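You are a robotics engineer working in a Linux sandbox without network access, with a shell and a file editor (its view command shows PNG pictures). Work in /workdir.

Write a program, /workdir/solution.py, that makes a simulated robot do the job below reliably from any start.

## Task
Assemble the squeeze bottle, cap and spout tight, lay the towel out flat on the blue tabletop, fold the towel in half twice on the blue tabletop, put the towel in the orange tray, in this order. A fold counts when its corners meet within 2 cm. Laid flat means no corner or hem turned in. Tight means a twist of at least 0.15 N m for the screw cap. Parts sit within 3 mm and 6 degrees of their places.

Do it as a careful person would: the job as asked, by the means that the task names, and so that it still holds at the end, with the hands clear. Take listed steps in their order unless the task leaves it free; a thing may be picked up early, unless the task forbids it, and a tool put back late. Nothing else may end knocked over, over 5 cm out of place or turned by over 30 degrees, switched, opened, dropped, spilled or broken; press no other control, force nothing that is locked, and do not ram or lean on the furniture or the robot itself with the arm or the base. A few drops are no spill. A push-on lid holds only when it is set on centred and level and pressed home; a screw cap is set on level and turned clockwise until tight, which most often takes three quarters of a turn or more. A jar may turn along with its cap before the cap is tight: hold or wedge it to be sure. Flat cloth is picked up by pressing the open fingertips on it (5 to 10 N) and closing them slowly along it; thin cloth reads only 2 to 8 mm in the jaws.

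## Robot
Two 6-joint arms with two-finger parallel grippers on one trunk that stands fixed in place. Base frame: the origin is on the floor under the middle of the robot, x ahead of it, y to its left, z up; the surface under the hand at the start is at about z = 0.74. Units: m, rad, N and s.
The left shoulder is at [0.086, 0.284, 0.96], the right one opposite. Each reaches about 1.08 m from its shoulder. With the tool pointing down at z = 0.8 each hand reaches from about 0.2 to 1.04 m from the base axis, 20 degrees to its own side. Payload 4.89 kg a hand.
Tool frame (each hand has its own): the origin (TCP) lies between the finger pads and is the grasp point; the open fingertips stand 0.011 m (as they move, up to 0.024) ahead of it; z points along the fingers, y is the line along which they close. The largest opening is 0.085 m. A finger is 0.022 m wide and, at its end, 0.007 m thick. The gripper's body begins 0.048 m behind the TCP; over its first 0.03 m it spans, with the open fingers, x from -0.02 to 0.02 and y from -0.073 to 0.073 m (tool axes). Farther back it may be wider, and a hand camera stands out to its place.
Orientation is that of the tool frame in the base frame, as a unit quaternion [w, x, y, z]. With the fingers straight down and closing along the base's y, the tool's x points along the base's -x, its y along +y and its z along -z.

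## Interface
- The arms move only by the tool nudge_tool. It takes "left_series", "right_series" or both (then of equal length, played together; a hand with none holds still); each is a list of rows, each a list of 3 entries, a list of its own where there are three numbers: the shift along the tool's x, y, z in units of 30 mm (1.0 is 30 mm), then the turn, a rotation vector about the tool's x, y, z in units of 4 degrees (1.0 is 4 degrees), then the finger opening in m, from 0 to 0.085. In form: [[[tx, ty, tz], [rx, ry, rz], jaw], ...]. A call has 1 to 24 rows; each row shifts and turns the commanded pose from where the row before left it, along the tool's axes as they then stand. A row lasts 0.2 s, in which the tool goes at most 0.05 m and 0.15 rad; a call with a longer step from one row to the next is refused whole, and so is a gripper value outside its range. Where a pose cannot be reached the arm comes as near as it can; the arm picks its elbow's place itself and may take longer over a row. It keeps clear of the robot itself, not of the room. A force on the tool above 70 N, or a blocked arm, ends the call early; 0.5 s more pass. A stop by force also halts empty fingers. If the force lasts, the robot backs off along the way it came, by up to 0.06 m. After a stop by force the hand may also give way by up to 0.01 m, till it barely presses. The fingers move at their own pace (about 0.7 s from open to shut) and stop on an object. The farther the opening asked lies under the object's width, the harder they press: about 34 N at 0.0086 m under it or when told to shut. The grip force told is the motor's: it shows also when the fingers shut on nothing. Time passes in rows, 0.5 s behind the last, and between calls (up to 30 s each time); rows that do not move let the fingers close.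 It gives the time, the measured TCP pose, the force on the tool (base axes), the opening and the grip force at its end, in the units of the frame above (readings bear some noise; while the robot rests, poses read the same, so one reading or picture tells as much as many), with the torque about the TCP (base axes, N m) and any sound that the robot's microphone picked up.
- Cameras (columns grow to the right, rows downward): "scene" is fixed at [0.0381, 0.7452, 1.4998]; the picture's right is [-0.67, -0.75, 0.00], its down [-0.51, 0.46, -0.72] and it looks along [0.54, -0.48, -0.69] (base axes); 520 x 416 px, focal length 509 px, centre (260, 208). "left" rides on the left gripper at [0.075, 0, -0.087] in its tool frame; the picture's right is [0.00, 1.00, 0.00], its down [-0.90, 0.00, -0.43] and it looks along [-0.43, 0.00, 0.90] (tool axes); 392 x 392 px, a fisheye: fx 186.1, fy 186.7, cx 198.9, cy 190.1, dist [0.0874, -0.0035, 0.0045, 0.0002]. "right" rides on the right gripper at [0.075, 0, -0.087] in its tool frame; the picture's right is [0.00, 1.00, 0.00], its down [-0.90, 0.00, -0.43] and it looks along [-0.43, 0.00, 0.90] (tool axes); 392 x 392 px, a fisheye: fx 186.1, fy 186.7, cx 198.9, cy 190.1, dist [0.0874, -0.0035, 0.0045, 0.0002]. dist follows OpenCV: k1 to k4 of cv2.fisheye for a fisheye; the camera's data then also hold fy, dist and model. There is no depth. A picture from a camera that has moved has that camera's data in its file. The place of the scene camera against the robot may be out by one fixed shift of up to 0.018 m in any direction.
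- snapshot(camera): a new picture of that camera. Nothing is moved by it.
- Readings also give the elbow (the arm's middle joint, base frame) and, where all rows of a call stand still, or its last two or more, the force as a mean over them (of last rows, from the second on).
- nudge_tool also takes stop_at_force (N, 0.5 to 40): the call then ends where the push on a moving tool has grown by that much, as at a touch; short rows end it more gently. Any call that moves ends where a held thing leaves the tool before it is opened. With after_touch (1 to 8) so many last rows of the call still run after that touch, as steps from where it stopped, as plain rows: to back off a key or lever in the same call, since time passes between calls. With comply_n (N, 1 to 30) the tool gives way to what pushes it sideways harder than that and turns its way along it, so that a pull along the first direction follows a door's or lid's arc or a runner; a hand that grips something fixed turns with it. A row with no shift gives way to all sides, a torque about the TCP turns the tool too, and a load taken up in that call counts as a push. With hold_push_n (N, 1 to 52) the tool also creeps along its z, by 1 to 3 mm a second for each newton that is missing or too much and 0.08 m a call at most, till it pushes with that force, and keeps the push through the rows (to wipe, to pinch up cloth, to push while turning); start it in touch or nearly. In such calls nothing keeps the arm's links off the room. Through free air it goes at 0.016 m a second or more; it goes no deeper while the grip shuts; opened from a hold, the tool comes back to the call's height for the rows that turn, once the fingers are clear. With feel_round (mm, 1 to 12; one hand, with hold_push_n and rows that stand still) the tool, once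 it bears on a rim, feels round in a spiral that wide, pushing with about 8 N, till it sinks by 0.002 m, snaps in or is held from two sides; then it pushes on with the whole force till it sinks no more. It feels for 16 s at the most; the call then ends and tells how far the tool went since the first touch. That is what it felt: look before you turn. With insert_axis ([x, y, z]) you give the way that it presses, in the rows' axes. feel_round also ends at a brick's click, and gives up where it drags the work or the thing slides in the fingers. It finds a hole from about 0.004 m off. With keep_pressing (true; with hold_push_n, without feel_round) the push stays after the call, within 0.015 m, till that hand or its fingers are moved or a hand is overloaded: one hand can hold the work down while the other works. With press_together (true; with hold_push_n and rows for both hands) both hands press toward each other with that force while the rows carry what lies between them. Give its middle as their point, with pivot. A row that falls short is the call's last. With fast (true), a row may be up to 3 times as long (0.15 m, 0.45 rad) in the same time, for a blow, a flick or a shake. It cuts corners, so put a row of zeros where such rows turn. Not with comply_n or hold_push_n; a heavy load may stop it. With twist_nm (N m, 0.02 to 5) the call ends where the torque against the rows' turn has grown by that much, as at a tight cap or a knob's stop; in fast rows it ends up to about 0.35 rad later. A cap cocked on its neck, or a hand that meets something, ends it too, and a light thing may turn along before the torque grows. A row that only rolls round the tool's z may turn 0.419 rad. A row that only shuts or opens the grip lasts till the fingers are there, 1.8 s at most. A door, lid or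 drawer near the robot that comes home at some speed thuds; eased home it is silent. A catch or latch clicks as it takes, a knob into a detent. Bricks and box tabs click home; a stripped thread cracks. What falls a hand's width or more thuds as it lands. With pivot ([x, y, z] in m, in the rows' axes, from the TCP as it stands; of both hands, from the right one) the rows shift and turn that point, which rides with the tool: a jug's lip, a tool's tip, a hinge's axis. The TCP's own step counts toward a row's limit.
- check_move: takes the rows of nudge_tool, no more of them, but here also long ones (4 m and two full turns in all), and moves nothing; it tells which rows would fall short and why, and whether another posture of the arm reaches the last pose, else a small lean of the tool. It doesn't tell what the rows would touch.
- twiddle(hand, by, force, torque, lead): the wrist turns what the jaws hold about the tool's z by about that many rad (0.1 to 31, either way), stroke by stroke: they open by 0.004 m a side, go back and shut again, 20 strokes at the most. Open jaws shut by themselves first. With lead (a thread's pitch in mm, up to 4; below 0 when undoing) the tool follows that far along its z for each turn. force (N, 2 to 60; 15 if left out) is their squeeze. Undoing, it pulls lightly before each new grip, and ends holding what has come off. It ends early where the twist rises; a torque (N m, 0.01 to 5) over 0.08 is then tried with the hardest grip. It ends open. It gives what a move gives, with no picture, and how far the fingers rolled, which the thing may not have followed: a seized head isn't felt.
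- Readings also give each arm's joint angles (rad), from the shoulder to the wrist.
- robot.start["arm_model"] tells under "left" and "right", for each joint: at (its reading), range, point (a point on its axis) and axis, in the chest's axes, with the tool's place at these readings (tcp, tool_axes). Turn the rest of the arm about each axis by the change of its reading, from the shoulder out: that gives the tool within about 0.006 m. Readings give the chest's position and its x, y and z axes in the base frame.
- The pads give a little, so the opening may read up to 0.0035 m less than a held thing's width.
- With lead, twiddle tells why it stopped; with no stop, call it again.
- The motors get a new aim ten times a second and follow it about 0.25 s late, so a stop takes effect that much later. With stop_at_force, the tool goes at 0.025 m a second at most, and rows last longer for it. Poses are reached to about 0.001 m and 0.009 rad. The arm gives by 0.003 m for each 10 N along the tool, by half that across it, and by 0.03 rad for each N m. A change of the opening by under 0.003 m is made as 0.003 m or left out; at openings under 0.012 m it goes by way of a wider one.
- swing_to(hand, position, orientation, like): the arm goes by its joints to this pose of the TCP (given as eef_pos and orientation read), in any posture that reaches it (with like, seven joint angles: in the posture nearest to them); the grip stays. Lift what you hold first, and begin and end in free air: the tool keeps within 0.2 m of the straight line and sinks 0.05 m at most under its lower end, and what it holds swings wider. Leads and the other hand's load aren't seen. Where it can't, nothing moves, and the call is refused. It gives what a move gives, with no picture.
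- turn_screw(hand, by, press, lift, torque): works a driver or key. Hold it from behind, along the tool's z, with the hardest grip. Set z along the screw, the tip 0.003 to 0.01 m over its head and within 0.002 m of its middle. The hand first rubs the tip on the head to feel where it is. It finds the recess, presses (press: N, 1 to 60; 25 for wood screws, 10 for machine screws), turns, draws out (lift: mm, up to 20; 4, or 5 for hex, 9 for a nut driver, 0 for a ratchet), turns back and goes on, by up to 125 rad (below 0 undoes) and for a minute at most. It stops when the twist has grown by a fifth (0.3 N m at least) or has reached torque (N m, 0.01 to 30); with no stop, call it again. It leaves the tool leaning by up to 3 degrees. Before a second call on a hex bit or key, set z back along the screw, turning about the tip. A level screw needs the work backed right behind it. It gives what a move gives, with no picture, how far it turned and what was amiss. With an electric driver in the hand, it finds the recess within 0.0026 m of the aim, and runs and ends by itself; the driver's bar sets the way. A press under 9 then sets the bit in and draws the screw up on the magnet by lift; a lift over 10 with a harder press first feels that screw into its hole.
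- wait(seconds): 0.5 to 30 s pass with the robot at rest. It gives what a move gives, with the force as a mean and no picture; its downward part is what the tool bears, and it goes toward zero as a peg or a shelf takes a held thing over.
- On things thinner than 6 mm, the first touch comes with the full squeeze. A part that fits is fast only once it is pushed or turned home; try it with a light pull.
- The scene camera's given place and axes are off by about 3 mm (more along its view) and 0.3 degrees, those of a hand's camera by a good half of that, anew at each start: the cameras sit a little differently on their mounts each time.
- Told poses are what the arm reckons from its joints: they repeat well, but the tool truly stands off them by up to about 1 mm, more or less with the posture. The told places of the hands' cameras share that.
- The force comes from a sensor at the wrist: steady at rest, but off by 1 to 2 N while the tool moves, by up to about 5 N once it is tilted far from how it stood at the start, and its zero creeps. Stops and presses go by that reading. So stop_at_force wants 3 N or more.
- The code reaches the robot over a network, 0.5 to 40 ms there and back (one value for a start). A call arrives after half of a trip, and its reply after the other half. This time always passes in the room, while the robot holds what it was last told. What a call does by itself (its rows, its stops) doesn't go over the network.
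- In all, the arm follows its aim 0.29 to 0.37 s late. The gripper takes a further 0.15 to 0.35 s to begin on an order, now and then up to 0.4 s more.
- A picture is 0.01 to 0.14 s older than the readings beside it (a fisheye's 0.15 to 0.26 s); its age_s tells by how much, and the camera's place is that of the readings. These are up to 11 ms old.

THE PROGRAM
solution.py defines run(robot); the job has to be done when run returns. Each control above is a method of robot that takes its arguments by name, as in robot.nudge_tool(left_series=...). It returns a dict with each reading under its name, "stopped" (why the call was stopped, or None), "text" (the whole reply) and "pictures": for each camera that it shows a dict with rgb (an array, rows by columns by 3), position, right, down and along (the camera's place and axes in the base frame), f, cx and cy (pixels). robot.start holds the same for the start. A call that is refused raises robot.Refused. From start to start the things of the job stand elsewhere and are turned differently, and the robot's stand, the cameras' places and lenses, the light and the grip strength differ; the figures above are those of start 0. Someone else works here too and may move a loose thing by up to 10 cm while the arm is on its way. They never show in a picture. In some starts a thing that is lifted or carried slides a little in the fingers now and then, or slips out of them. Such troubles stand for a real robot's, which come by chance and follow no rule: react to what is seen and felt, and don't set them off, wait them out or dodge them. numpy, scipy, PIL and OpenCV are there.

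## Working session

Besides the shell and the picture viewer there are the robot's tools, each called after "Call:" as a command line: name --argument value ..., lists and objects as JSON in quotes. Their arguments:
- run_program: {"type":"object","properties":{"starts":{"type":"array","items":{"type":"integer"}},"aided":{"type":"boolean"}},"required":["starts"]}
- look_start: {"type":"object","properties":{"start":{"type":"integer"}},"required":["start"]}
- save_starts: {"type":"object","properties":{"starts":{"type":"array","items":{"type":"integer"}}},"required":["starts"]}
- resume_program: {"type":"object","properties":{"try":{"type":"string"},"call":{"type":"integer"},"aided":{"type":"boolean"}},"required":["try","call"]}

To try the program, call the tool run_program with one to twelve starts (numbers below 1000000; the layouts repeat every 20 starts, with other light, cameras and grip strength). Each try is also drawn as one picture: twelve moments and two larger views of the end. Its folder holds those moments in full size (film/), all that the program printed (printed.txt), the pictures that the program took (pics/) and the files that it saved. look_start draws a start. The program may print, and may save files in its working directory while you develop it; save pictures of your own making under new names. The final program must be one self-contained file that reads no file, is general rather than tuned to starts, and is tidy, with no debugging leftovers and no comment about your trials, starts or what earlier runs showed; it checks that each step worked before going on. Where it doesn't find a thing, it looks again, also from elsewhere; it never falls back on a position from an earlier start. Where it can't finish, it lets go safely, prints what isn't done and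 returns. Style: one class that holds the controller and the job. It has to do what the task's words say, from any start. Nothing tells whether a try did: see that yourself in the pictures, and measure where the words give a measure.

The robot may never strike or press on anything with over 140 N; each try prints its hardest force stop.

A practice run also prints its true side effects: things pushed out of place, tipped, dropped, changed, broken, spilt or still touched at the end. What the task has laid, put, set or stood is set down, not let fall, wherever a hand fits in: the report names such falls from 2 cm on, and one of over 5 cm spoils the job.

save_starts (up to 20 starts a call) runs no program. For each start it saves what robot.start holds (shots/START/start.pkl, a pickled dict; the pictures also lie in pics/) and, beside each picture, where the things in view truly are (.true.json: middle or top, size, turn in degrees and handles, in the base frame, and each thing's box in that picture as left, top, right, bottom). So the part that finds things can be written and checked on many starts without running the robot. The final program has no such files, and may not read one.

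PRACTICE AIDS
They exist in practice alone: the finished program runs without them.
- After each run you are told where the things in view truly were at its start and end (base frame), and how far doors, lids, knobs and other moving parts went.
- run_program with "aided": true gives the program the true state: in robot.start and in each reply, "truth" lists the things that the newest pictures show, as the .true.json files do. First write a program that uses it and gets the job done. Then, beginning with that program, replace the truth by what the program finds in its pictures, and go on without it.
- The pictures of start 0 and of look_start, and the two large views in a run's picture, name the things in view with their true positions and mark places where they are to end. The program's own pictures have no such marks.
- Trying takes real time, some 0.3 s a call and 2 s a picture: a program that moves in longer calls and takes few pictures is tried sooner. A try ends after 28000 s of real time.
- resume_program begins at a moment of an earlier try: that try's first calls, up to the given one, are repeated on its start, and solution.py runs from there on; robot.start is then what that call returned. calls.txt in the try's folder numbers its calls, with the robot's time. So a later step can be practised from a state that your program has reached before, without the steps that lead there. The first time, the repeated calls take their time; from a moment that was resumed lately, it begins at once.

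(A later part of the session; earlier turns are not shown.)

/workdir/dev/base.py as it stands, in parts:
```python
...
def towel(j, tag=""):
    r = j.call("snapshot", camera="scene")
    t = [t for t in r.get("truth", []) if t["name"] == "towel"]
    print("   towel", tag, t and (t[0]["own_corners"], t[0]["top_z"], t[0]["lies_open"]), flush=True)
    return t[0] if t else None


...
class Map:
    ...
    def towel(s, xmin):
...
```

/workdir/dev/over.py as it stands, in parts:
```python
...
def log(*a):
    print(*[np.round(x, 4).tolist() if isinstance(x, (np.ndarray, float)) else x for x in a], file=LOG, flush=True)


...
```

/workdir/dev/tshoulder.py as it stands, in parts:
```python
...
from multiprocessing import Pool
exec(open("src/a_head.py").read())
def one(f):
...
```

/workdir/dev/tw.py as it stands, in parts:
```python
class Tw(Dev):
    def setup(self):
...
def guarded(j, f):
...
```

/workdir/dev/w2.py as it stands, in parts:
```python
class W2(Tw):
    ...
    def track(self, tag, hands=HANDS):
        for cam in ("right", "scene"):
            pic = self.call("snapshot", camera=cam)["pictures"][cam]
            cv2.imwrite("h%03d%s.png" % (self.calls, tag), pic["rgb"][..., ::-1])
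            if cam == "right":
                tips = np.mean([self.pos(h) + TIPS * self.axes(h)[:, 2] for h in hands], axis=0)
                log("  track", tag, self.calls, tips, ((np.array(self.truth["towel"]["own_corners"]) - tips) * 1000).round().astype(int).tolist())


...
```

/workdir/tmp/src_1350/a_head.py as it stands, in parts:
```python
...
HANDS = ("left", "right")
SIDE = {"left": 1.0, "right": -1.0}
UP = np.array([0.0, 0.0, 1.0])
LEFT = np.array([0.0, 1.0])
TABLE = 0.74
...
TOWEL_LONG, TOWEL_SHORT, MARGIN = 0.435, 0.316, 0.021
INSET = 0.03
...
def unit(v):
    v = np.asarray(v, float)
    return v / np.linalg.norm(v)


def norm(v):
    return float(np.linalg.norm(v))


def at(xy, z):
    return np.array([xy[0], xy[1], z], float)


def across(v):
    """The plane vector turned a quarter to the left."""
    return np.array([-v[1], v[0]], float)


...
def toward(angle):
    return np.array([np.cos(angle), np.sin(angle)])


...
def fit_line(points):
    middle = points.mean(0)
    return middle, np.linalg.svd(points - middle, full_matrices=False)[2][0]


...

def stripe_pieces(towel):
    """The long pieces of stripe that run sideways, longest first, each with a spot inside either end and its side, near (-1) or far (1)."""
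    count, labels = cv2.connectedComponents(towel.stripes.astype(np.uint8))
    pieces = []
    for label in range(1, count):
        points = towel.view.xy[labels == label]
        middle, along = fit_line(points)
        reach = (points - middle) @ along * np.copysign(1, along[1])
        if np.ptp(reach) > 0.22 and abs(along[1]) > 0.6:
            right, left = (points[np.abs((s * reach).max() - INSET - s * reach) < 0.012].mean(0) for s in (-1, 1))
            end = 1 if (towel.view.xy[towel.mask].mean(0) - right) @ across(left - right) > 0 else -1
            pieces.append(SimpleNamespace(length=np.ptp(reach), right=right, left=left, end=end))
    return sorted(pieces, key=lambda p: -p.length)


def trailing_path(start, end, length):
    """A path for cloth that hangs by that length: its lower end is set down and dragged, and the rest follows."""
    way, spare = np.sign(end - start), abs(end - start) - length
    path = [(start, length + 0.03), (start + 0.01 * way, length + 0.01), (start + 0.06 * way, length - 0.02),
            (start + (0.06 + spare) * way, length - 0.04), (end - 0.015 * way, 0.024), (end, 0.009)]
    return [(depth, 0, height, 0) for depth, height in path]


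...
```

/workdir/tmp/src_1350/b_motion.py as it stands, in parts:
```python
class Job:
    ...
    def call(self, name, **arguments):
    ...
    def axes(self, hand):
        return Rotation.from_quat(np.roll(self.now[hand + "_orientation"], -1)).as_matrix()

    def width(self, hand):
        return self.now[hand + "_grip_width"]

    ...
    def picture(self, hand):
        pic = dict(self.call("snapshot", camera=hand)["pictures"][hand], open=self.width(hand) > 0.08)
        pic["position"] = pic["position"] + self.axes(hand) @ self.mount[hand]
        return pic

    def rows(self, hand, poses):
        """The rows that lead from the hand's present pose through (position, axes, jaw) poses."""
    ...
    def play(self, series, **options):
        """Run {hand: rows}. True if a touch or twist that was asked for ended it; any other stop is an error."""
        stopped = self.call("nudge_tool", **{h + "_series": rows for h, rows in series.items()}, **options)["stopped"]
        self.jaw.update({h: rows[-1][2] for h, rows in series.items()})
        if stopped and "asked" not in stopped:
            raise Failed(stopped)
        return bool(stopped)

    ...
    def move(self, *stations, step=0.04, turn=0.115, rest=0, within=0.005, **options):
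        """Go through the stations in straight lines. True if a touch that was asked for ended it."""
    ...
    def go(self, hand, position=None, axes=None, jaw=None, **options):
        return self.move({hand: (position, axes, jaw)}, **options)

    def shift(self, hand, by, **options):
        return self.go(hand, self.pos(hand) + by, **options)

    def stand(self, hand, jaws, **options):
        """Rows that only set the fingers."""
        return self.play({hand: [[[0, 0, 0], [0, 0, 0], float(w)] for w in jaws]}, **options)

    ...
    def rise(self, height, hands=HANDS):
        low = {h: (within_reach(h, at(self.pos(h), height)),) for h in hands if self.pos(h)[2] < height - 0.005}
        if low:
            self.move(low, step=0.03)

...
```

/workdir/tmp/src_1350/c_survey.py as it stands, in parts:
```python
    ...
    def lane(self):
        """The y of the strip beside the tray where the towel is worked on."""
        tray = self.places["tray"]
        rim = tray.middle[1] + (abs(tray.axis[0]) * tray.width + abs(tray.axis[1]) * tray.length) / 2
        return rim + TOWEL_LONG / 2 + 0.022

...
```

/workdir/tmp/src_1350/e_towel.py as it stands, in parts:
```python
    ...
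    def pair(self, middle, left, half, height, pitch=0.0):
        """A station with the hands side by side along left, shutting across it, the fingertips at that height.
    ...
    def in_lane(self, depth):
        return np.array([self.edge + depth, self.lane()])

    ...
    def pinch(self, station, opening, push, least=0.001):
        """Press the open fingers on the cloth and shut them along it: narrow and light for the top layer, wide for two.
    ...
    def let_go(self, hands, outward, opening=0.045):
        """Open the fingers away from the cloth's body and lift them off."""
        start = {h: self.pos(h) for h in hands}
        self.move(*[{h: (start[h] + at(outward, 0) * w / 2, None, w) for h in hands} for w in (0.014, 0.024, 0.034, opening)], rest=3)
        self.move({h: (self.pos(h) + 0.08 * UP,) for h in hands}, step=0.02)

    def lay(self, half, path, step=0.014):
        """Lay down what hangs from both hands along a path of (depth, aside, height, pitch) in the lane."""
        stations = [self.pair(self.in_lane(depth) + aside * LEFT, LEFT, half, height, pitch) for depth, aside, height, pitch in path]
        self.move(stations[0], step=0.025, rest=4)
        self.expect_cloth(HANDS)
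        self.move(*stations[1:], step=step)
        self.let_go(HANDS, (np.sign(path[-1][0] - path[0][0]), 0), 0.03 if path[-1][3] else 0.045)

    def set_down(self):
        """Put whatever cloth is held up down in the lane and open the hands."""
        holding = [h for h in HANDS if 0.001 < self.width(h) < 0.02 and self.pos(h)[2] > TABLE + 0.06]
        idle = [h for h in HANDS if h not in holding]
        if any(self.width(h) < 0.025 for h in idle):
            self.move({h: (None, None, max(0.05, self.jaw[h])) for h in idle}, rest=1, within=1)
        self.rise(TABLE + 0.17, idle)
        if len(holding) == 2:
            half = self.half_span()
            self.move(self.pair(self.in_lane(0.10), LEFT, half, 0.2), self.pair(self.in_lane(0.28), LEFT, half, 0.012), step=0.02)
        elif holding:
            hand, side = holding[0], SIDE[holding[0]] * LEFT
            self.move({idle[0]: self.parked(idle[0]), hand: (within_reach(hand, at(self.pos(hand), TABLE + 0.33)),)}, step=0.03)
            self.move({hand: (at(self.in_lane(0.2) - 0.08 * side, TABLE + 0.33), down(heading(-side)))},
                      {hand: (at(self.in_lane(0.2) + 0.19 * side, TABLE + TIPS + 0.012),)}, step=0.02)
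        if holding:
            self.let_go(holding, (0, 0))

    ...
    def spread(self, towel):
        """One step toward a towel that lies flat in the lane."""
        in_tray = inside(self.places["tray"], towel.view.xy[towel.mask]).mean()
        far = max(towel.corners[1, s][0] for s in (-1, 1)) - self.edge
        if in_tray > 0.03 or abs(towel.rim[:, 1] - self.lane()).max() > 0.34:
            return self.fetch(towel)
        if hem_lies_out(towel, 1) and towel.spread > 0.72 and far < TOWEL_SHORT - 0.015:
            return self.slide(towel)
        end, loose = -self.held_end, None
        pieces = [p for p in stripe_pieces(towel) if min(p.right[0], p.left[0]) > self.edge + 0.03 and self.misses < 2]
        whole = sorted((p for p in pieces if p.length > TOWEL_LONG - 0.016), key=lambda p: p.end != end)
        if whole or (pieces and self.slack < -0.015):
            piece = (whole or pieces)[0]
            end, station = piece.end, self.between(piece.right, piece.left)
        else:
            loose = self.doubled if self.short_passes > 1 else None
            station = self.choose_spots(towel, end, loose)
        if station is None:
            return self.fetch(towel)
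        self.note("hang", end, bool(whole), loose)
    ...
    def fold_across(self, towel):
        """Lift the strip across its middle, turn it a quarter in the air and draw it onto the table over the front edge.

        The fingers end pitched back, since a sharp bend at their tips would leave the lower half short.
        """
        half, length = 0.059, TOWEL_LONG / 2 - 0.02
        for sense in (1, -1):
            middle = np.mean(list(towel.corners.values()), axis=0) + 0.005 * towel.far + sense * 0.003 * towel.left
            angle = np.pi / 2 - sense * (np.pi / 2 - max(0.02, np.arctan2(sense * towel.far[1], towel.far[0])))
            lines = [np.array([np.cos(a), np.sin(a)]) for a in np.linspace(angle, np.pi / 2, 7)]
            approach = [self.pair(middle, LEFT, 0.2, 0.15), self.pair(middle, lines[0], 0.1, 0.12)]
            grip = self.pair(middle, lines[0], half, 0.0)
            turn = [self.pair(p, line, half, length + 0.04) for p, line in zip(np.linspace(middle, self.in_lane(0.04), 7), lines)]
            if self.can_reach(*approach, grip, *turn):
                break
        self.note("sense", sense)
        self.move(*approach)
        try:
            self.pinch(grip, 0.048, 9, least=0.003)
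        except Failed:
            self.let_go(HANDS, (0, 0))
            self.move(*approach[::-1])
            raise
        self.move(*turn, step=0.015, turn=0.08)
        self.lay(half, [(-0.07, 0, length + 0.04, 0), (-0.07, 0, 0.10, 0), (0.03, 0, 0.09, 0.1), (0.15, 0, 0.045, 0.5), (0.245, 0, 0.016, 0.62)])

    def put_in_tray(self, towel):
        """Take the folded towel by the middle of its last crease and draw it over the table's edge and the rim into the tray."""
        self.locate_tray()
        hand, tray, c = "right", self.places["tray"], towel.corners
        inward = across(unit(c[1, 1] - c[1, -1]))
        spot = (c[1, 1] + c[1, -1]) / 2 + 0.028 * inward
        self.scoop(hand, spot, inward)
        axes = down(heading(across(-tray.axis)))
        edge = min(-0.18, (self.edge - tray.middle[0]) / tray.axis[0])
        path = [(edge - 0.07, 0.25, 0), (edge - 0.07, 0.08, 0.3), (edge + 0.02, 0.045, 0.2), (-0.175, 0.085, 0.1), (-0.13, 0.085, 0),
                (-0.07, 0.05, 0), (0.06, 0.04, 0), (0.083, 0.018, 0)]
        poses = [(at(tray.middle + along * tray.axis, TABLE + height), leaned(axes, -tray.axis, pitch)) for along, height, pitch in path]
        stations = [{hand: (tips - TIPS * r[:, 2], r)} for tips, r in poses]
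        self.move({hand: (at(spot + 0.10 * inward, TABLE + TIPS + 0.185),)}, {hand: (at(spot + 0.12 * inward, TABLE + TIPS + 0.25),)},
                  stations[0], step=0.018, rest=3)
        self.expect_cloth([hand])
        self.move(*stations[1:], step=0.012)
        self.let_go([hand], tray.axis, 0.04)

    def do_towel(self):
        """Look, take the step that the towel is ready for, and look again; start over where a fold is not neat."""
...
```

```bash
cd /workdir; python3 - <<'E'
import re
p='src/a_head.py'; s=open(p).read()
old=s[s.index('def stripe_pieces(towel):'):s.index('def trailing_path(')]
new='''def stripe_pieces(towel, edge):
    """The long pieces of stripe, longest first: a spot inside either end, their side, near (-1) or far (1), and whether they run steeply."""
    count, labels = cv2.connectedComponents(towel.stripes.astype(np.uint8))
    pieces = []
    for label in range(1, count):
        points = towel.view.xy[labels == label]
        middle, along = fit_line(points)
        steep = abs(along[1]) < 0.65
        points = points[np.abs(points[:, 0] - edge - 0.19) < (0.17 if steep else 1.0)]
        reach = (points - middle) @ along * np.copysign(1, along[1])
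        if len(reach) and np.ptp(reach) > (0.19 if steep else 0.22):
            right, left = (points[np.abs((s * reach).max() - INSET - s * reach) < 0.012].mean(0) for s in (-1, 1))
            end = 1 if (towel.view.xy[towel.mask].mean(0) - right) @ across(left - right) > 0 else -1
            if min(right[0], left[0]) > edge + 0.03:
                pieces.append(SimpleNamespace(length=np.ptp(reach), right=right, left=left, end=end, steep=steep))
    return sorted(pieces, key=lambda p: -p.length)


'''
s=s.replace(old,new); open(p,'w').write(s)

p='src/e_towel.py'; s=open(p).read()
s=s.replace('''        pieces = [p for p in stripe_pieces(towel) if min(p.right[0], p.left[0]) > self.edge + 0.03 and self.misses < 2]
''','''        pieces = stripe_pieces(towel, self.edge) if self.misses < 2 else []
''')
s=s.replace("if whole or (pieces and self.slack < -0.015):","if whole or (pieces and (pieces[0].steep or self.slack < -0.015)):")
s=s.replace('''for w in (0.014, 0.024, 0.034, opening)], rest=3)
        self.move({h: (self.pos(h) + 0.08 * UP,) for h in hands}, step=0.02)
''','''for w in (0.014, 0.024, 0.034, opening)], rest=3, within=1)
        self.move({h: (self.pos(h) + 0.08 * UP,) for h in hands}, step=0.02, within=1)

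    def part_hands(self):
        """Draw hands that are close together apart, as far as they come."""
        way = (self.pos("left") - self.pos("right"))[:2]
        if norm(way) < 0.2:
            step = at(0.02 * unit(unit(way) + LEFT), 0.01)
            self.play({h: self.rows(h, [(self.pos(h) + k * step * [SIDE[h], SIDE[h], 1], self.axes(h), self.jaw[h]) for k in (1, 2, 3)]) for h in HANDS})
''')
s=s.replace('''        self.rise(TABLE + 0.17, idle)
        if len(holding) == 2:''','''        if not holding:
            self.part_hands()
        self.rise(TABLE + 0.17, idle)
        if len(holding) == 2:''')
old=s[s.index('        half, length = 0.059, TOWEL_LONG / 2 - 0.02'):s.index('    def put_in_tray')]
new='''        half, length, sense = 0.059, TOWEL_LONG / 2 - 0.022, 1 if self.lane() < 0.01 else -1
        middle = np.mean(list(towel.corners.values()), axis=0) + 0.004 * towel.far + sense * 0.003 * towel.left
        angle = np.pi / 2 - sense * (np.pi / 2 - max(0.02, np.arctan2(sense * towel.far[1], towel.far[0])))
        lines = [toward(a) for a in np.linspace(angle, np.pi / 2, 7)]
        self.move(self.pair(middle, LEFT, 0.2, 0.15), self.pair(middle, lines[0], 0.1, 0.12))
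        self.pinch(self.pair(middle, lines[0], half, 0.0), 0.06, 13, least=0.003)
        self.move(*[self.pair(p, line, half, length + 0.04) for p, line in zip(np.linspace(middle, self.in_lane(0.04), 7), lines)], step=0.015, turn=0.08)
        self.lay(half, [(-0.07, 0, length + 0.04, 0), (-0.07, 0, 0.10, 0.15), (-0.02, 0, 0.05, 0.45), (0.04, 0, 0.035, 0.5), (0.15, 0, 0.03, 0.55), (0.24, 0, 0.016, 0.62)])
        self.move(self.pair(self.in_lane(0.2), LEFT, 0.12, 0.15))

'''
s=s.replace(old,new)
s=s.replace('''        if any(self.width(h) < 0.025 for h in idle):
            self.move({h: (None, None, max(0.05, self.jaw[h])) for h in idle}, rest=1, within=1)
''','''        if any(self.width(h) < 0.025 for h in idle):
            self.move({h: (None, None, max(0.05, self.jaw[h])) for h in idle}, rest=1, within=1)
''')
open(p,'w').write(s)
E
cat > dev/w4.py <<'E'


class Stop(Exception):
    pass


class W4(Tw):
    cap = 330
    tested = False

    def find_towel(self, expected):
        t = super().find_towel(expected)
        if self.now["time"] - self.robot.start["time"] > self.cap: raise Stop("cap")
        return t

    def own(self):
        self.call("snapshot", camera="right")
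        return np.array(self.truth["towel"]["own_corners"])

    def fold_across(self, towel):
        if self.tested:
            super().fold_across(towel)
            self.cap = self.now["time"] + 20
            return
        self.tested = True
        options = [(0.048, 9), (0.06, 9), (0.06, 16), (0.048, 16), (0.07, 12)]
        hand = "right"
        for k, off in enumerate((0.13, -0.13, 0.065, -0.065, 0.0)):
            opening, push = options[(k + self.variant) % 5]
            own = self.own()
            middle = np.array([own[:, 0].mean() + 0.083, own[:, 1].mean() + off])
            station = {hand: self.pair(middle, toward(0.02), 0.059, 0.0)[hand]}
            try:
                self.pinch(station, opening, push, least=-1)
                w = self.width(hand)
                after = self.own()
                span = lambda o, i, j: abs(o[i, 1] - o[j, 1])
                pos = self.pos(hand)
                self.shift(hand, 0.04 * UP, step=0.015, rest=2)
                w2 = self.width(hand)
                up = self.own()
                log("TEST", opening, push, off, "w", w, w2, "take", *[round((span(own, *c) - span(o, *c)) * 1000) for o in (after, up) for c in ((0, 3), (1, 2))], "z", own[:, 2])
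                self.go(hand, pos + 0.001 * UP, step=0.01)
                self.stand(hand, [*np.arange(0.015, opening + 0.006, 0.007), opening + 0.005], hold_push_n=push)
                self.shift(hand, 0.05 * UP, step=0.02)
            except Failed as e:
                log("test failed", e)
                self.set_down()
        self.cap = self.now["time"] + 130


def run(robot):
    import os
    j = W4(robot); j.setup()
    j.variant = int(os.getcwd().split("start")[-1]) // 20 + int(os.getcwd().split("start")[-1])
    def f():
        j.do_towel()
        log("END", j.now["time"])
    guarded(j, f)
E
cat > dev/wsum.sh <<'E'
#!/bin/bash
for d in runs/$1_start${2:-*}; do echo "== ${d##*start}"; grep -vE 'tilt|^ *(locate|mount|survey)' $d/log.txt | sed -E 's/np.float64//g; s/\[0\.[67][0-9]*, 0\.[67][0-9]*, 0\.[67][0-9]*, 0\.[67][0-9]*\]//; s/^ +[0-9]* ?//; s/folds None.*/-/; s/0\.00([0-9]+)/.\1/g; s/pinched /p/; s/ None//; s/\[.guarded.*//; s/ \[\] */ /; s/hang /h/; s/slack (-?0\.[0-9]{0,3})[0-9]*/s\1/; s/True/T/g; s/False/F/g; s/, /,/g; s/^(track|TEST)/@\1/; s/^(see.*) \[\[.*\]\]$/\1/' | tr '\n' ';' | sed 's/;see /\n/g; s/;@/\n   /g' | cut -c1-${3:-150}; echo; done
E
sh dev/mk.sh w4
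```

```text
13:45:16
```

Call:
run_program --starts '[220,221,222,226,228,231,232,233,236,238,240,242]' --aided true

```text
start 220: the program ran to its end; ended at 468 s after 177 calls; force stops 0; side effects: none; picture: runs/053_start220/film.png
truly, at the start (base frame, m): squeeze bottle middle [0.739, 0.541, 0.804], turned -37.0 degrees; dip tube middle [0.734, 0.434, 0.806], turned -59.0 degrees; screw cap middle [0.469, 0.439, 0.752], turned -122.0 degrees; spout middle [0.759, 0.385, 0.806], turned -59.0 degrees; towel middle [0.65, 0.091, 0.76], its own corners [[0.599, 0.023, 0.741], [0.655, -0.021, 0.743], [0.639, 0.209, 0.741], [0.576, 0.231, 0.741]], 28% lying open; blue tabletop top [0.72, 0.05, 0.74], turned 90.0 degrees; tray top [0.61, -0.315, 0.744], turned -90.0 degrees; dip tube holder middle [0.747, 0.413, 0.765], turned -59.0 degrees; orange tray middle [0.61, -0.315, 0.757], turned -90.0 degrees
truly, at the end (base frame, m): squeeze bottle middle [0.739, 0.541, 0.804], turned -37.0 degrees; dip tube middle [0.734, 0.434, 0.806], turned -59.0 degrees; screw cap middle [0.469, 0.439, 0.752], turned -122.0 degrees; spout middle [0.759, 0.385, 0.806], turned -59.0 degrees; towel middle [0.462, 0.037, 0.734], its own corners [[0.61, -0.18, 0.743], [0.355, -0.174, 0.679], [0.351, 0.248, 0.682], [0.61, 0.253, 0.75]], 84% lying open; blue tabletop top [0.72, 0.05, 0.74], turned 90.0 degrees; tray top [0.61, -0.315, 0.744], turned -90.0 degrees; orange tray middle [0.61, -0.315, 0.757], turned -90.0 degrees; squeeze bottle leaflet middle [0.947, 0.279, 0.873], turned -86.0 degrees

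start 221: the program ran to its end; ended at 339 s after 110 calls; force stops 0; side effects: none; picture: runs/053_start221/film.png
truly, at the start (base frame, m): squeeze bottle middle [0.709, 0.279, 0.804], turned -47.0 degrees; dip tube middle [0.813, 0.19, 0.806], turned -91.0 degrees; screw cap middle [0.541, 0.322, 0.752], turned -48.0 degrees; spout middle [0.808, 0.135, 0.806], turned -91.0 degrees; towel middle [0.66, -0.019, 0.758], its own corners [[0.591, -0.079, 0.741], [0.664, -0.137, 0.741], [0.642, 0.078, 0.741], [0.619, 0.098, 0.741]], 26% lying open; blue tabletop top [0.77, -0.05, 0.74], turned 90.0 degrees; tray top [0.66, -0.415, 0.744], turned -90.0 degrees
truly, at the end (base frame, m): squeeze bottle middle [0.709, 0.279, 0.804], turned -47.0 degrees; dip tube middle [0.813, 0.19, 0.806], turned -91.0 degrees; screw cap middle [0.541, 0.322, 0.752], turned -48.0 degrees; spout middle [0.808, 0.135, 0.806], turned -91.0 degrees; towel middle [0.569, -0.058, 0.742], its own corners [[0.448, 0.115, 0.743], [0.689, 0.105, 0.741], [0.725, -0.272, 0.741], [0.474, -0.271, 0.746]], 88% lying open; blue tabletop top [0.77, -0.05, 0.74], turned 90.0 degrees; tray top [0.66, -0.415, 0.744], turned -90.0 degrees; dip tube holder middle [0.813, 0.166, 0.765], turned -91.0 degrees; orange tray middle [0.66, -0.415, 0.757], turned -90.0 degrees

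start 222: the program ran to its end; ended at 481 s after 163 calls; force stops 0; side effects: none; picture: runs/053_start222/film.png
truly, at the start (base frame, m): squeeze bottle middle [0.644, 0.335, 0.804], turned -56.0 degrees; dip tube middle [0.761, 0.293, 0.806], turned -125.0 degrees; screw cap middle [0.47, 0.34, 0.752], turned -121.0 degrees; spout middle [0.727, 0.251, 0.806], turned -125.0 degrees; towel middle [0.616, 0.037, 0.759], its own corners [[0.534, 0.012, 0.741], [0.553, -0.058, 0.752], [0.684, 0.139, 0.741], [0.577, 0.173, 0.741]], 29% lying open; blue tabletop top [0.72, 0.0, 0.74], turned 90.0 degrees; tray top [0.61, -0.365, 0.744], turned -90.0 degrees; orange tray middle [0.61, -0.365, 0.757], turned -90.0 degrees; dip tube holder middle [0.747, 0.273, 0.765], turned -125.0 degrees
truly, at the end (base frame, m): squeeze bottle middle [0.644, 0.335, 0.804], turned -56.0 degrees; dip tube middle [0.761, 0.293, 0.806], turned -125.0 degrees; screw cap middle [0.47, 0.34, 0.752], turned -121.0 degrees; spout middle [0.727, 0.251, 0.806], turned -125.0 degrees; towel middle [0.557, -0.013, 0.743], its own corners [[0.707, -0.223, 0.748], [0.405, -0.228, 0.743], [0.407, 0.203, 0.747], [0.713, 0.186, 0.741]], 91% lying open; blue tabletop top [0.72, 0.0, 0.74], turned 90.0 degrees; tray top [0.61, -0.365, 0.744], turned -90.0 degrees; dip tube holder middle [0.747, 0.273, 0.765], turned -125.0 degrees; squeeze bottle leaflet middle [0.941, 0.162, 0.873], turned -89.0 degrees; orange tray middle [0.61, -0.365, 0.757], turned -90.0 degrees

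start 226: the program ran to its end; ended at 341 s after 123 calls; force stops 0; side effects: none; picture: runs/053_start226/film.png
truly, at the start (base frame, m): squeeze bottle middle [0.474, 0.227, 0.804], turned 119.0 degrees; dip tube middle [0.753, 0.202, 0.806], turned -101.0 degrees; screw cap middle [0.584, 0.212, 0.752], turned -165.0 degrees; spout middle [0.738, 0.15, 0.806], turned -101.0 degrees; towel middle [0.701, -0.038, 0.757], its own corners [[0.656, -0.115, 0.741], [0.723, -0.16, 0.741], [0.671, 0.067, 0.741], [0.623, 0.131, 0.741]], 30% lying open; blue tabletop top [0.72, -0.1, 0.74], turned 90.0 degrees; tray top [0.61, -0.465, 0.744], turned -90.0 degrees; dip tube holder middle [0.748, 0.179, 0.765], turned -101.0 degrees; squeeze bottle leaflet middle [0.921, 0.172, 0.873], turned -88.0 degrees
truly, at the end (base frame, m): squeeze bottle middle [0.474, 0.227, 0.804], turned 119.0 degrees; dip tube middle [0.753, 0.202, 0.806], turned -101.0 degrees; screw cap middle [0.584, 0.212, 0.752], turned -165.0 degrees; spout middle [0.738, 0.15, 0.806], turned -101.0 degrees; towel middle [0.553, -0.114, 0.742], its own corners [[0.397, -0.331, 0.741], [0.713, -0.328, 0.742], [0.711, 0.097, 0.755], [0.397, 0.102, 0.741]], 99% lying open; blue tabletop top [0.72, -0.1, 0.74], turned 90.0 degrees; tray top [0.61, -0.465, 0.744], turned -90.0 degrees; dip tube holder middle [0.748, 0.179, 0.765], turned -101.0 degrees; orange tray middle [0.61, -0.465, 0.757], turned -90.0 degrees

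start 228: the program ran to its end; ended at 526 s after 202 calls; force stops 0; side effects: none; picture: runs/053_start228/film.png
truly, at the start (base frame, m): squeeze bottle middle [0.769, 0.507, 0.804], turned -169.0 degrees; dip tube middle [0.853, 0.354, 0.806], turned -82.0 degrees; screw cap middle [0.878, 0.471, 0.752], turned 98.0 degrees; spout middle [0.856, 0.299, 0.806], turned -82.0 degrees; towel middle [0.715, 0.13, 0.758], its own corners [[0.654, 0.076, 0.741], [0.708, 0.01, 0.742], [0.744, 0.239, 0.741], [0.645, 0.209, 0.741]], 27% lying open; blue tabletop top [0.77, 0.05, 0.74], turned 90.0 degrees; tray top [0.66, -0.315, 0.744], turned -90.0 degrees; orange tray middle [0.66, -0.315, 0.757], turned -90.0 degrees
truly, at the end (base frame, m): squeeze bottle middle [0.769, 0.507, 0.804], turned -169.0 degrees; dip tube middle [0.853, 0.354, 0.806], turned -82.0 degrees; screw cap middle [0.878, 0.471, 0.752], turned 98.0 degrees; spout middle [0.856, 0.299, 0.806], turned -82.0 degrees; towel middle [0.572, 0.035, 0.743], its own corners [[0.504, -0.186, 0.741], [0.5, -0.176, 0.754], [0.5, 0.254, 0.746], [0.504, 0.253, 0.741]], 50% lying open; blue tabletop top [0.77, 0.05, 0.74], turned 90.0 degrees; tray top [0.66, -0.315, 0.744], turned -90.0 degrees; squeeze bottle leaflet middle [1.008, 0.218, 0.873], turned -91.0 degrees; dip tube holder middle [0.856, 0.33, 0.765], turned -82.0 degrees; orange tray middle [0.66, -0.315, 0.757], turned -90.0 degrees

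start 231: the program ran to its end; ended at 354 s after 118 calls; force stops 1, the hardest at 70 N; side effects: none; picture: runs/053_start231/film.png
truly, at the start (base frame, m): squeeze bottle middle [0.563, 0.45, 0.804], turned 16.0 degrees; dip tube middle [0.825, 0.409, 0.806], turned -76.0 degrees; screw cap middle [0.699, 0.416, 0.752], turned -53.0 degrees; spout middle [0.835, 0.355, 0.806], turned -76.0 degrees; towel middle [0.66, 0.14, 0.759], its own corners [[0.598, 0.081, 0.741], [0.662, 0.02, 0.753], [0.663, 0.249, 0.741], [0.582, 0.251, 0.741]], 23% lying open; blue tabletop top [0.77, 0.1, 0.74], turned 90.0 degrees; tray top [0.66, -0.265, 0.744], turned -90.0 degrees
truly, at the end (base frame, m): squeeze bottle middle [0.563, 0.45, 0.804], turned 16.0 degrees; dip tube middle [0.825, 0.409, 0.806], turned -76.0 degrees; screw cap middle [0.699, 0.416, 0.752], turned -53.0 degrees; spout middle [0.835, 0.355, 0.806], turned -76.0 degrees; towel middle [0.573, 0.094, 0.744], its own corners [[0.726, -0.124, 0.744], [0.418, -0.103, 0.751], [0.423, 0.295, 0.753], [0.686, 0.259, 0.741]], 88% lying open; blue tabletop top [0.77, 0.1, 0.74], turned 90.0 degrees; tray top [0.66, -0.265, 0.744], turned -90.0 degrees; dip tube holder middle [0.831, 0.385, 0.765], turned -76.0 degrees; orange tray middle [0.66, -0.265, 0.757], turned -90.0 degrees

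start 232: the program ran to its end; ended at 442 s after 170 calls; force stops 0; side effects: none; picture: runs/053_start232/film.png
truly, at the start (base frame, m): squeeze bottle middle [0.69, 0.318, 0.804], turned -126.0 degrees; dip tube middle [0.871, 0.258, 0.806], turned -72.0 degrees; screw cap middle [0.824, 0.367, 0.752], turned -108.0 degrees; spout middle [0.884, 0.205, 0.806], turned -72.0 degrees; towel middle [0.685, 0.089, 0.757], its own corners [[0.644, 0.021, 0.741], [0.694, -0.031, 0.743], [0.704, 0.226, 0.741], [0.571, 0.205, 0.741]], 30% lying open; blue tabletop top [0.82, 0.0, 0.74], turned 90.0 degrees; tray top [0.71, -0.365, 0.744], turned -90.0 degrees; orange tray middle [0.71, -0.365, 0.757], turned -90.0 degrees; dip tube holder middle [0.879, 0.235, 0.765], turned -72.0 degrees
truly, at the end (base frame, m): squeeze bottle middle [0.69, 0.318, 0.804], turned -126.0 degrees; dip tube middle [0.871, 0.258, 0.806], turned -72.0 degrees; screw cap middle [0.824, 0.367, 0.752], turned -108.0 degrees; spout middle [0.884, 0.205, 0.806], turned -72.0 degrees; towel middle [0.674, -0.013, 0.745], its own corners [[0.774, -0.25, 0.749], [0.514, -0.08, 0.756], [0.798, 0.213, 0.753], [0.515, 0.085, 0.741]], 55% lying open; blue tabletop top [0.82, 0.0, 0.74], turned 90.0 degrees; tray top [0.71, -0.365, 0.744], turned -90.0 degrees; dip tube holder middle [0.879, 0.235, 0.765], turned -72.0 degrees; squeeze bottle leaflet middle [1.06, 0.18, 0.873], turned -90.0 degrees; orange tray middle [0.71, -0.365, 0.757], turned -90.0 degrees

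start 233: the program ran to its end; ended at 338 s after 116 calls; force stops 0; side effects: none; picture: runs/053_start233/film.png
truly, at the start (base frame, m): squeeze bottle middle [0.606, 0.296, 0.804], turned 128.0 degrees; dip tube middle [0.806, 0.298, 0.806], turned -103.0 degrees; screw cap middle [0.717, 0.259, 0.752], turned 17.0 degrees; spout middle [0.79, 0.246, 0.806], turned -103.0 degrees; towel middle [0.679, 0.034, 0.758], its own corners [[0.578, 0.003, 0.741], [0.64, -0.066, 0.741], [0.734, 0.152, 0.741], [0.671, 0.176, 0.741]], 26% lying open; blue tabletop top [0.77, -0.05, 0.74], turned 90.0 degrees; tray top [0.66, -0.415, 0.744], turned -90.0 degrees; dip tube holder middle [0.8, 0.275, 0.765], turned -103.0 degrees; orange tray middle [0.66, -0.415, 0.757], turned -90.0 degrees
truly, at the end (base frame, m): squeeze bottle middle [0.606, 0.296, 0.804], turned 128.0 degrees; dip tube middle [0.806, 0.298, 0.806], turned -103.0 degrees; screw cap middle [0.717, 0.259, 0.752], turned 17.0 degrees; spout middle [0.79, 0.246, 0.806], turned -103.0 degrees; towel middle [0.606, -0.058, 0.741], its own corners [[0.762, -0.277, 0.741], [0.445, -0.27, 0.741], [0.456, 0.164, 0.741], [0.763, 0.146, 0.751]], 100% lying open; blue tabletop top [0.77, -0.05, 0.74], turned 90.0 degrees; tray top [0.66, -0.415, 0.744], turned -90.0 degrees; dip tube holder middle [0.8, 0.275, 0.765], turned -103.0 degrees; squeeze bottle leaflet middle [0.985, 0.183, 0.873], turned -96.0 degrees; orange tray middle [0.66, -0.415, 0.757], turned -90.0 degrees

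start 236: the program ran to its end; ended at 332 s after 103 calls; force stops 0; side effects: none; picture: runs/053_start236/film.png
truly, at the start (base frame, m): squeeze bottle middle [0.542, 0.478, 0.804], turned 86.0 degrees; dip tube middle [0.705, 0.334, 0.806], turned -99.0 degrees; screw cap middle [0.521, 0.327, 0.752], turned 121.0 degrees; spout middle [0.693, 0.281, 0.806], turned -99.0 degrees; towel middle [0.616, 0.048, 0.759], its own corners [[0.533, 0.008, 0.741], [0.573, -0.058, 0.741], [0.649, 0.158, 0.741], [0.578, 0.179, 0.741]], 27% lying open; blue tabletop top [0.67, 0.05, 0.74], turned 90.0 degrees; tray top [0.56, -0.315, 0.744], turned -90.0 degrees; dip tube holder middle [0.701, 0.311, 0.765], turned -99.0 degrees; orange tray middle [0.56, -0.315, 0.757], turned -90.0 degrees; squeeze bottle leaflet middle [0.886, 0.255, 0.873], turned -97.0 degrees; lens tissues carton middle [0.79, 0.64, 0.757], turned -93.0 degrees
truly, at the end (base frame, m): squeeze bottle middle [0.542, 0.478, 0.804], turned 86.0 degrees; dip tube middle [0.705, 0.334, 0.806], turned -99.0 degrees; screw cap middle [0.521, 0.327, 0.752], turned 121.0 degrees; spout middle [0.693, 0.281, 0.806], turned -99.0 degrees; towel middle [0.512, 0.021, 0.743], its own corners [[0.665, -0.17, 0.763], [0.364, -0.196, 0.741], [0.365, 0.227, 0.758], [0.62, 0.23, 0.741]], 90% lying open; blue tabletop top [0.67, 0.05, 0.74], turned 90.0 degrees; tray top [0.561, -0.318, 0.744], turned -90.0 degrees; dip tube holder middle [0.701, 0.311, 0.765], turned -99.0 degrees; squeeze bottle leaflet middle [0.886, 0.255, 0.873], turned -97.0 degrees; orange tray middle [0.561, -0.318, 0.757], turned -90.0 degrees

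start 238: the program ran to its end; ended at 524 s after 189 calls; force stops 0; side effects: none; picture: runs/053_start238/film.png
truly, at the start (base frame, m): squeeze bottle middle [0.613, 0.221, 0.804], turned -1.0 degrees; dip tube middle [0.803, 0.286, 0.806], turned -84.0 degrees; screw cap middle [0.551, 0.282, 0.752], turned 87.0 degrees; spout middle [0.805, 0.232, 0.806], turned -84.0 degrees; towel middle [0.66, -0.02, 0.758], its own corners [[0.575, -0.059, 0.741], [0.616, -0.124, 0.741], [0.677, 0.09, 0.741], [0.625, 0.116, 0.741]], 28% lying open; blue tabletop top [0.77, -0.05, 0.74], turned 90.0 degrees; tray top [0.66, -0.415, 0.744], turned -90.0 degrees; dip tube holder middle [0.805, 0.262, 0.765], turned -84.0 degrees
truly, at the end (base frame, m): squeeze bottle middle [0.692, 0.243, 0.768], turned -84.0 degrees; dip tube middle [0.803, 0.286, 0.806], turned -84.0 degrees; screw cap middle [0.551, 0.282, 0.752], turned 87.0 degrees; spout middle [0.805, 0.232, 0.806], turned -84.0 degrees; towel middle [0.573, -0.05, 0.743], its own corners [[0.72, -0.259, 0.741], [0.423, -0.216, 0.742], [0.443, 0.04, 0.747], [0.727, 0.091, 0.741]], 81% lying open; blue tabletop top [0.77, -0.05, 0.74], turned 90.0 degrees; tray top [0.66, -0.415, 0.744], turned -90.0 degrees; squeeze bottle leaflet middle [0.973, 0.144, 0.873], turned -89.0 degrees; dip tube holder middle [0.805, 0.262, 0.765], turned -84.0 degrees; orange tray middle [0.66, -0.415, 0.757], turned -90.0 degrees

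start 240: the program ran to its end; ended at 461 s after 167 calls; force stops 0; side effects: none; picture: runs/053_start240/film.png
truly, at the start (base frame, m): squeeze bottle middle [0.739, 0.541, 0.804], turned -37.0 degrees; dip tube middle [0.734, 0.434, 0.806], turned -59.0 degrees; screw cap middle [0.469, 0.439, 0.752], turned -122.0 degrees; spout middle [0.759, 0.385, 0.806], turned -59.0 degrees; towel middle [0.65, 0.091, 0.76], its own corners [[0.599, 0.023, 0.741], [0.655, -0.021, 0.743], [0.639, 0.209, 0.741], [0.576, 0.231, 0.741]], 28% lying open; blue tabletop top [0.72, 0.05, 0.74], turned 90.0 degrees; tray top [0.61, -0.315, 0.744], turned -90.0 degrees; orange tray middle [0.61, -0.315, 0.757], turned -90.0 degrees
truly, at the end (base frame, m): squeeze bottle middle [0.739, 0.541, 0.804], turned -37.0 degrees; dip tube middle [0.734, 0.434, 0.806], turned -59.0 degrees; screw cap middle [0.469, 0.439, 0.752], turned -122.0 degrees; spout middle [0.759, 0.385, 0.806], turned -59.0 degrees; towel middle [0.574, 0.07, 0.745], its own corners [[0.729, -0.119, 0.741], [0.439, -0.11, 0.759], [0.4, 0.206, 0.741], [0.571, 0.205, 0.745]], 68% lying open; blue tabletop top [0.72, 0.05, 0.74], turned 90.0 degrees; tray top [0.61, -0.315, 0.744], turned -90.0 degrees; orange tray middle [0.61, -0.315, 0.757], turned -90.0 degrees; squeeze bottle leaflet middle [0.947, 0.279, 0.873], turned -86.0 degrees

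start 242: the program ran to its end; ended at 509 s after 183 calls; force stops 0; side effects: none; picture: runs/053_start242/film.png
truly, at the start (base frame, m): squeeze bottle middle [0.644, 0.335, 0.804], turned -56.0 degrees; dip tube middle [0.761, 0.293, 0.806], turned -125.0 degrees; screw cap middle [0.47, 0.34, 0.752], turned -121.0 degrees; spout middle [0.727, 0.251, 0.806], turned -125.0 degrees; towel middle [0.616, 0.037, 0.759], its own corners [[0.534, 0.012, 0.741], [0.553, -0.058, 0.752], [0.684, 0.139, 0.741], [0.577, 0.173, 0.741]], 29% lying open; blue tabletop top [0.72, 0.0, 0.74], turned 90.0 degrees; tray top [0.61, -0.365, 0.744], turned -90.0 degrees; orange tray middle [0.61, -0.365, 0.757], turned -90.0 degrees; dip tube holder middle [0.747, 0.273, 0.765], turned -125.0 degrees; lens tissues carton middle [0.84, 0.59, 0.757], turned -93.0 degrees; wash powder carton middle [0.98, 0.6, 0.82], turned -96.0 degrees
truly, at the end (base frame, m): squeeze bottle middle [0.644, 0.335, 0.804], turned -56.0 degrees; dip tube middle [0.761, 0.293, 0.806], turned -125.0 degrees; screw cap middle [0.47, 0.34, 0.752], turned -121.0 degrees; spout middle [0.727, 0.251, 0.806], turned -125.0 degrees; towel middle [0.52, -0.011, 0.743], its own corners [[0.448, -0.23, 0.741], [0.444, -0.227, 0.745], [0.447, 0.206, 0.742], [0.45, 0.207, 0.741]], 50% lying open; blue tabletop top [0.72, 0.0, 0.74], turned 90.0 degrees; tray top [0.61, -0.365, 0.744], turned -90.0 degrees; dip tube holder middle [0.747, 0.273, 0.765], turned -125.0 degrees; squeeze bottle leaflet middle [0.941, 0.162, 0.873], turned -89.0 degrees; orange tray middle [0.61, -0.365, 0.757], turned -90.0 degrees
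```

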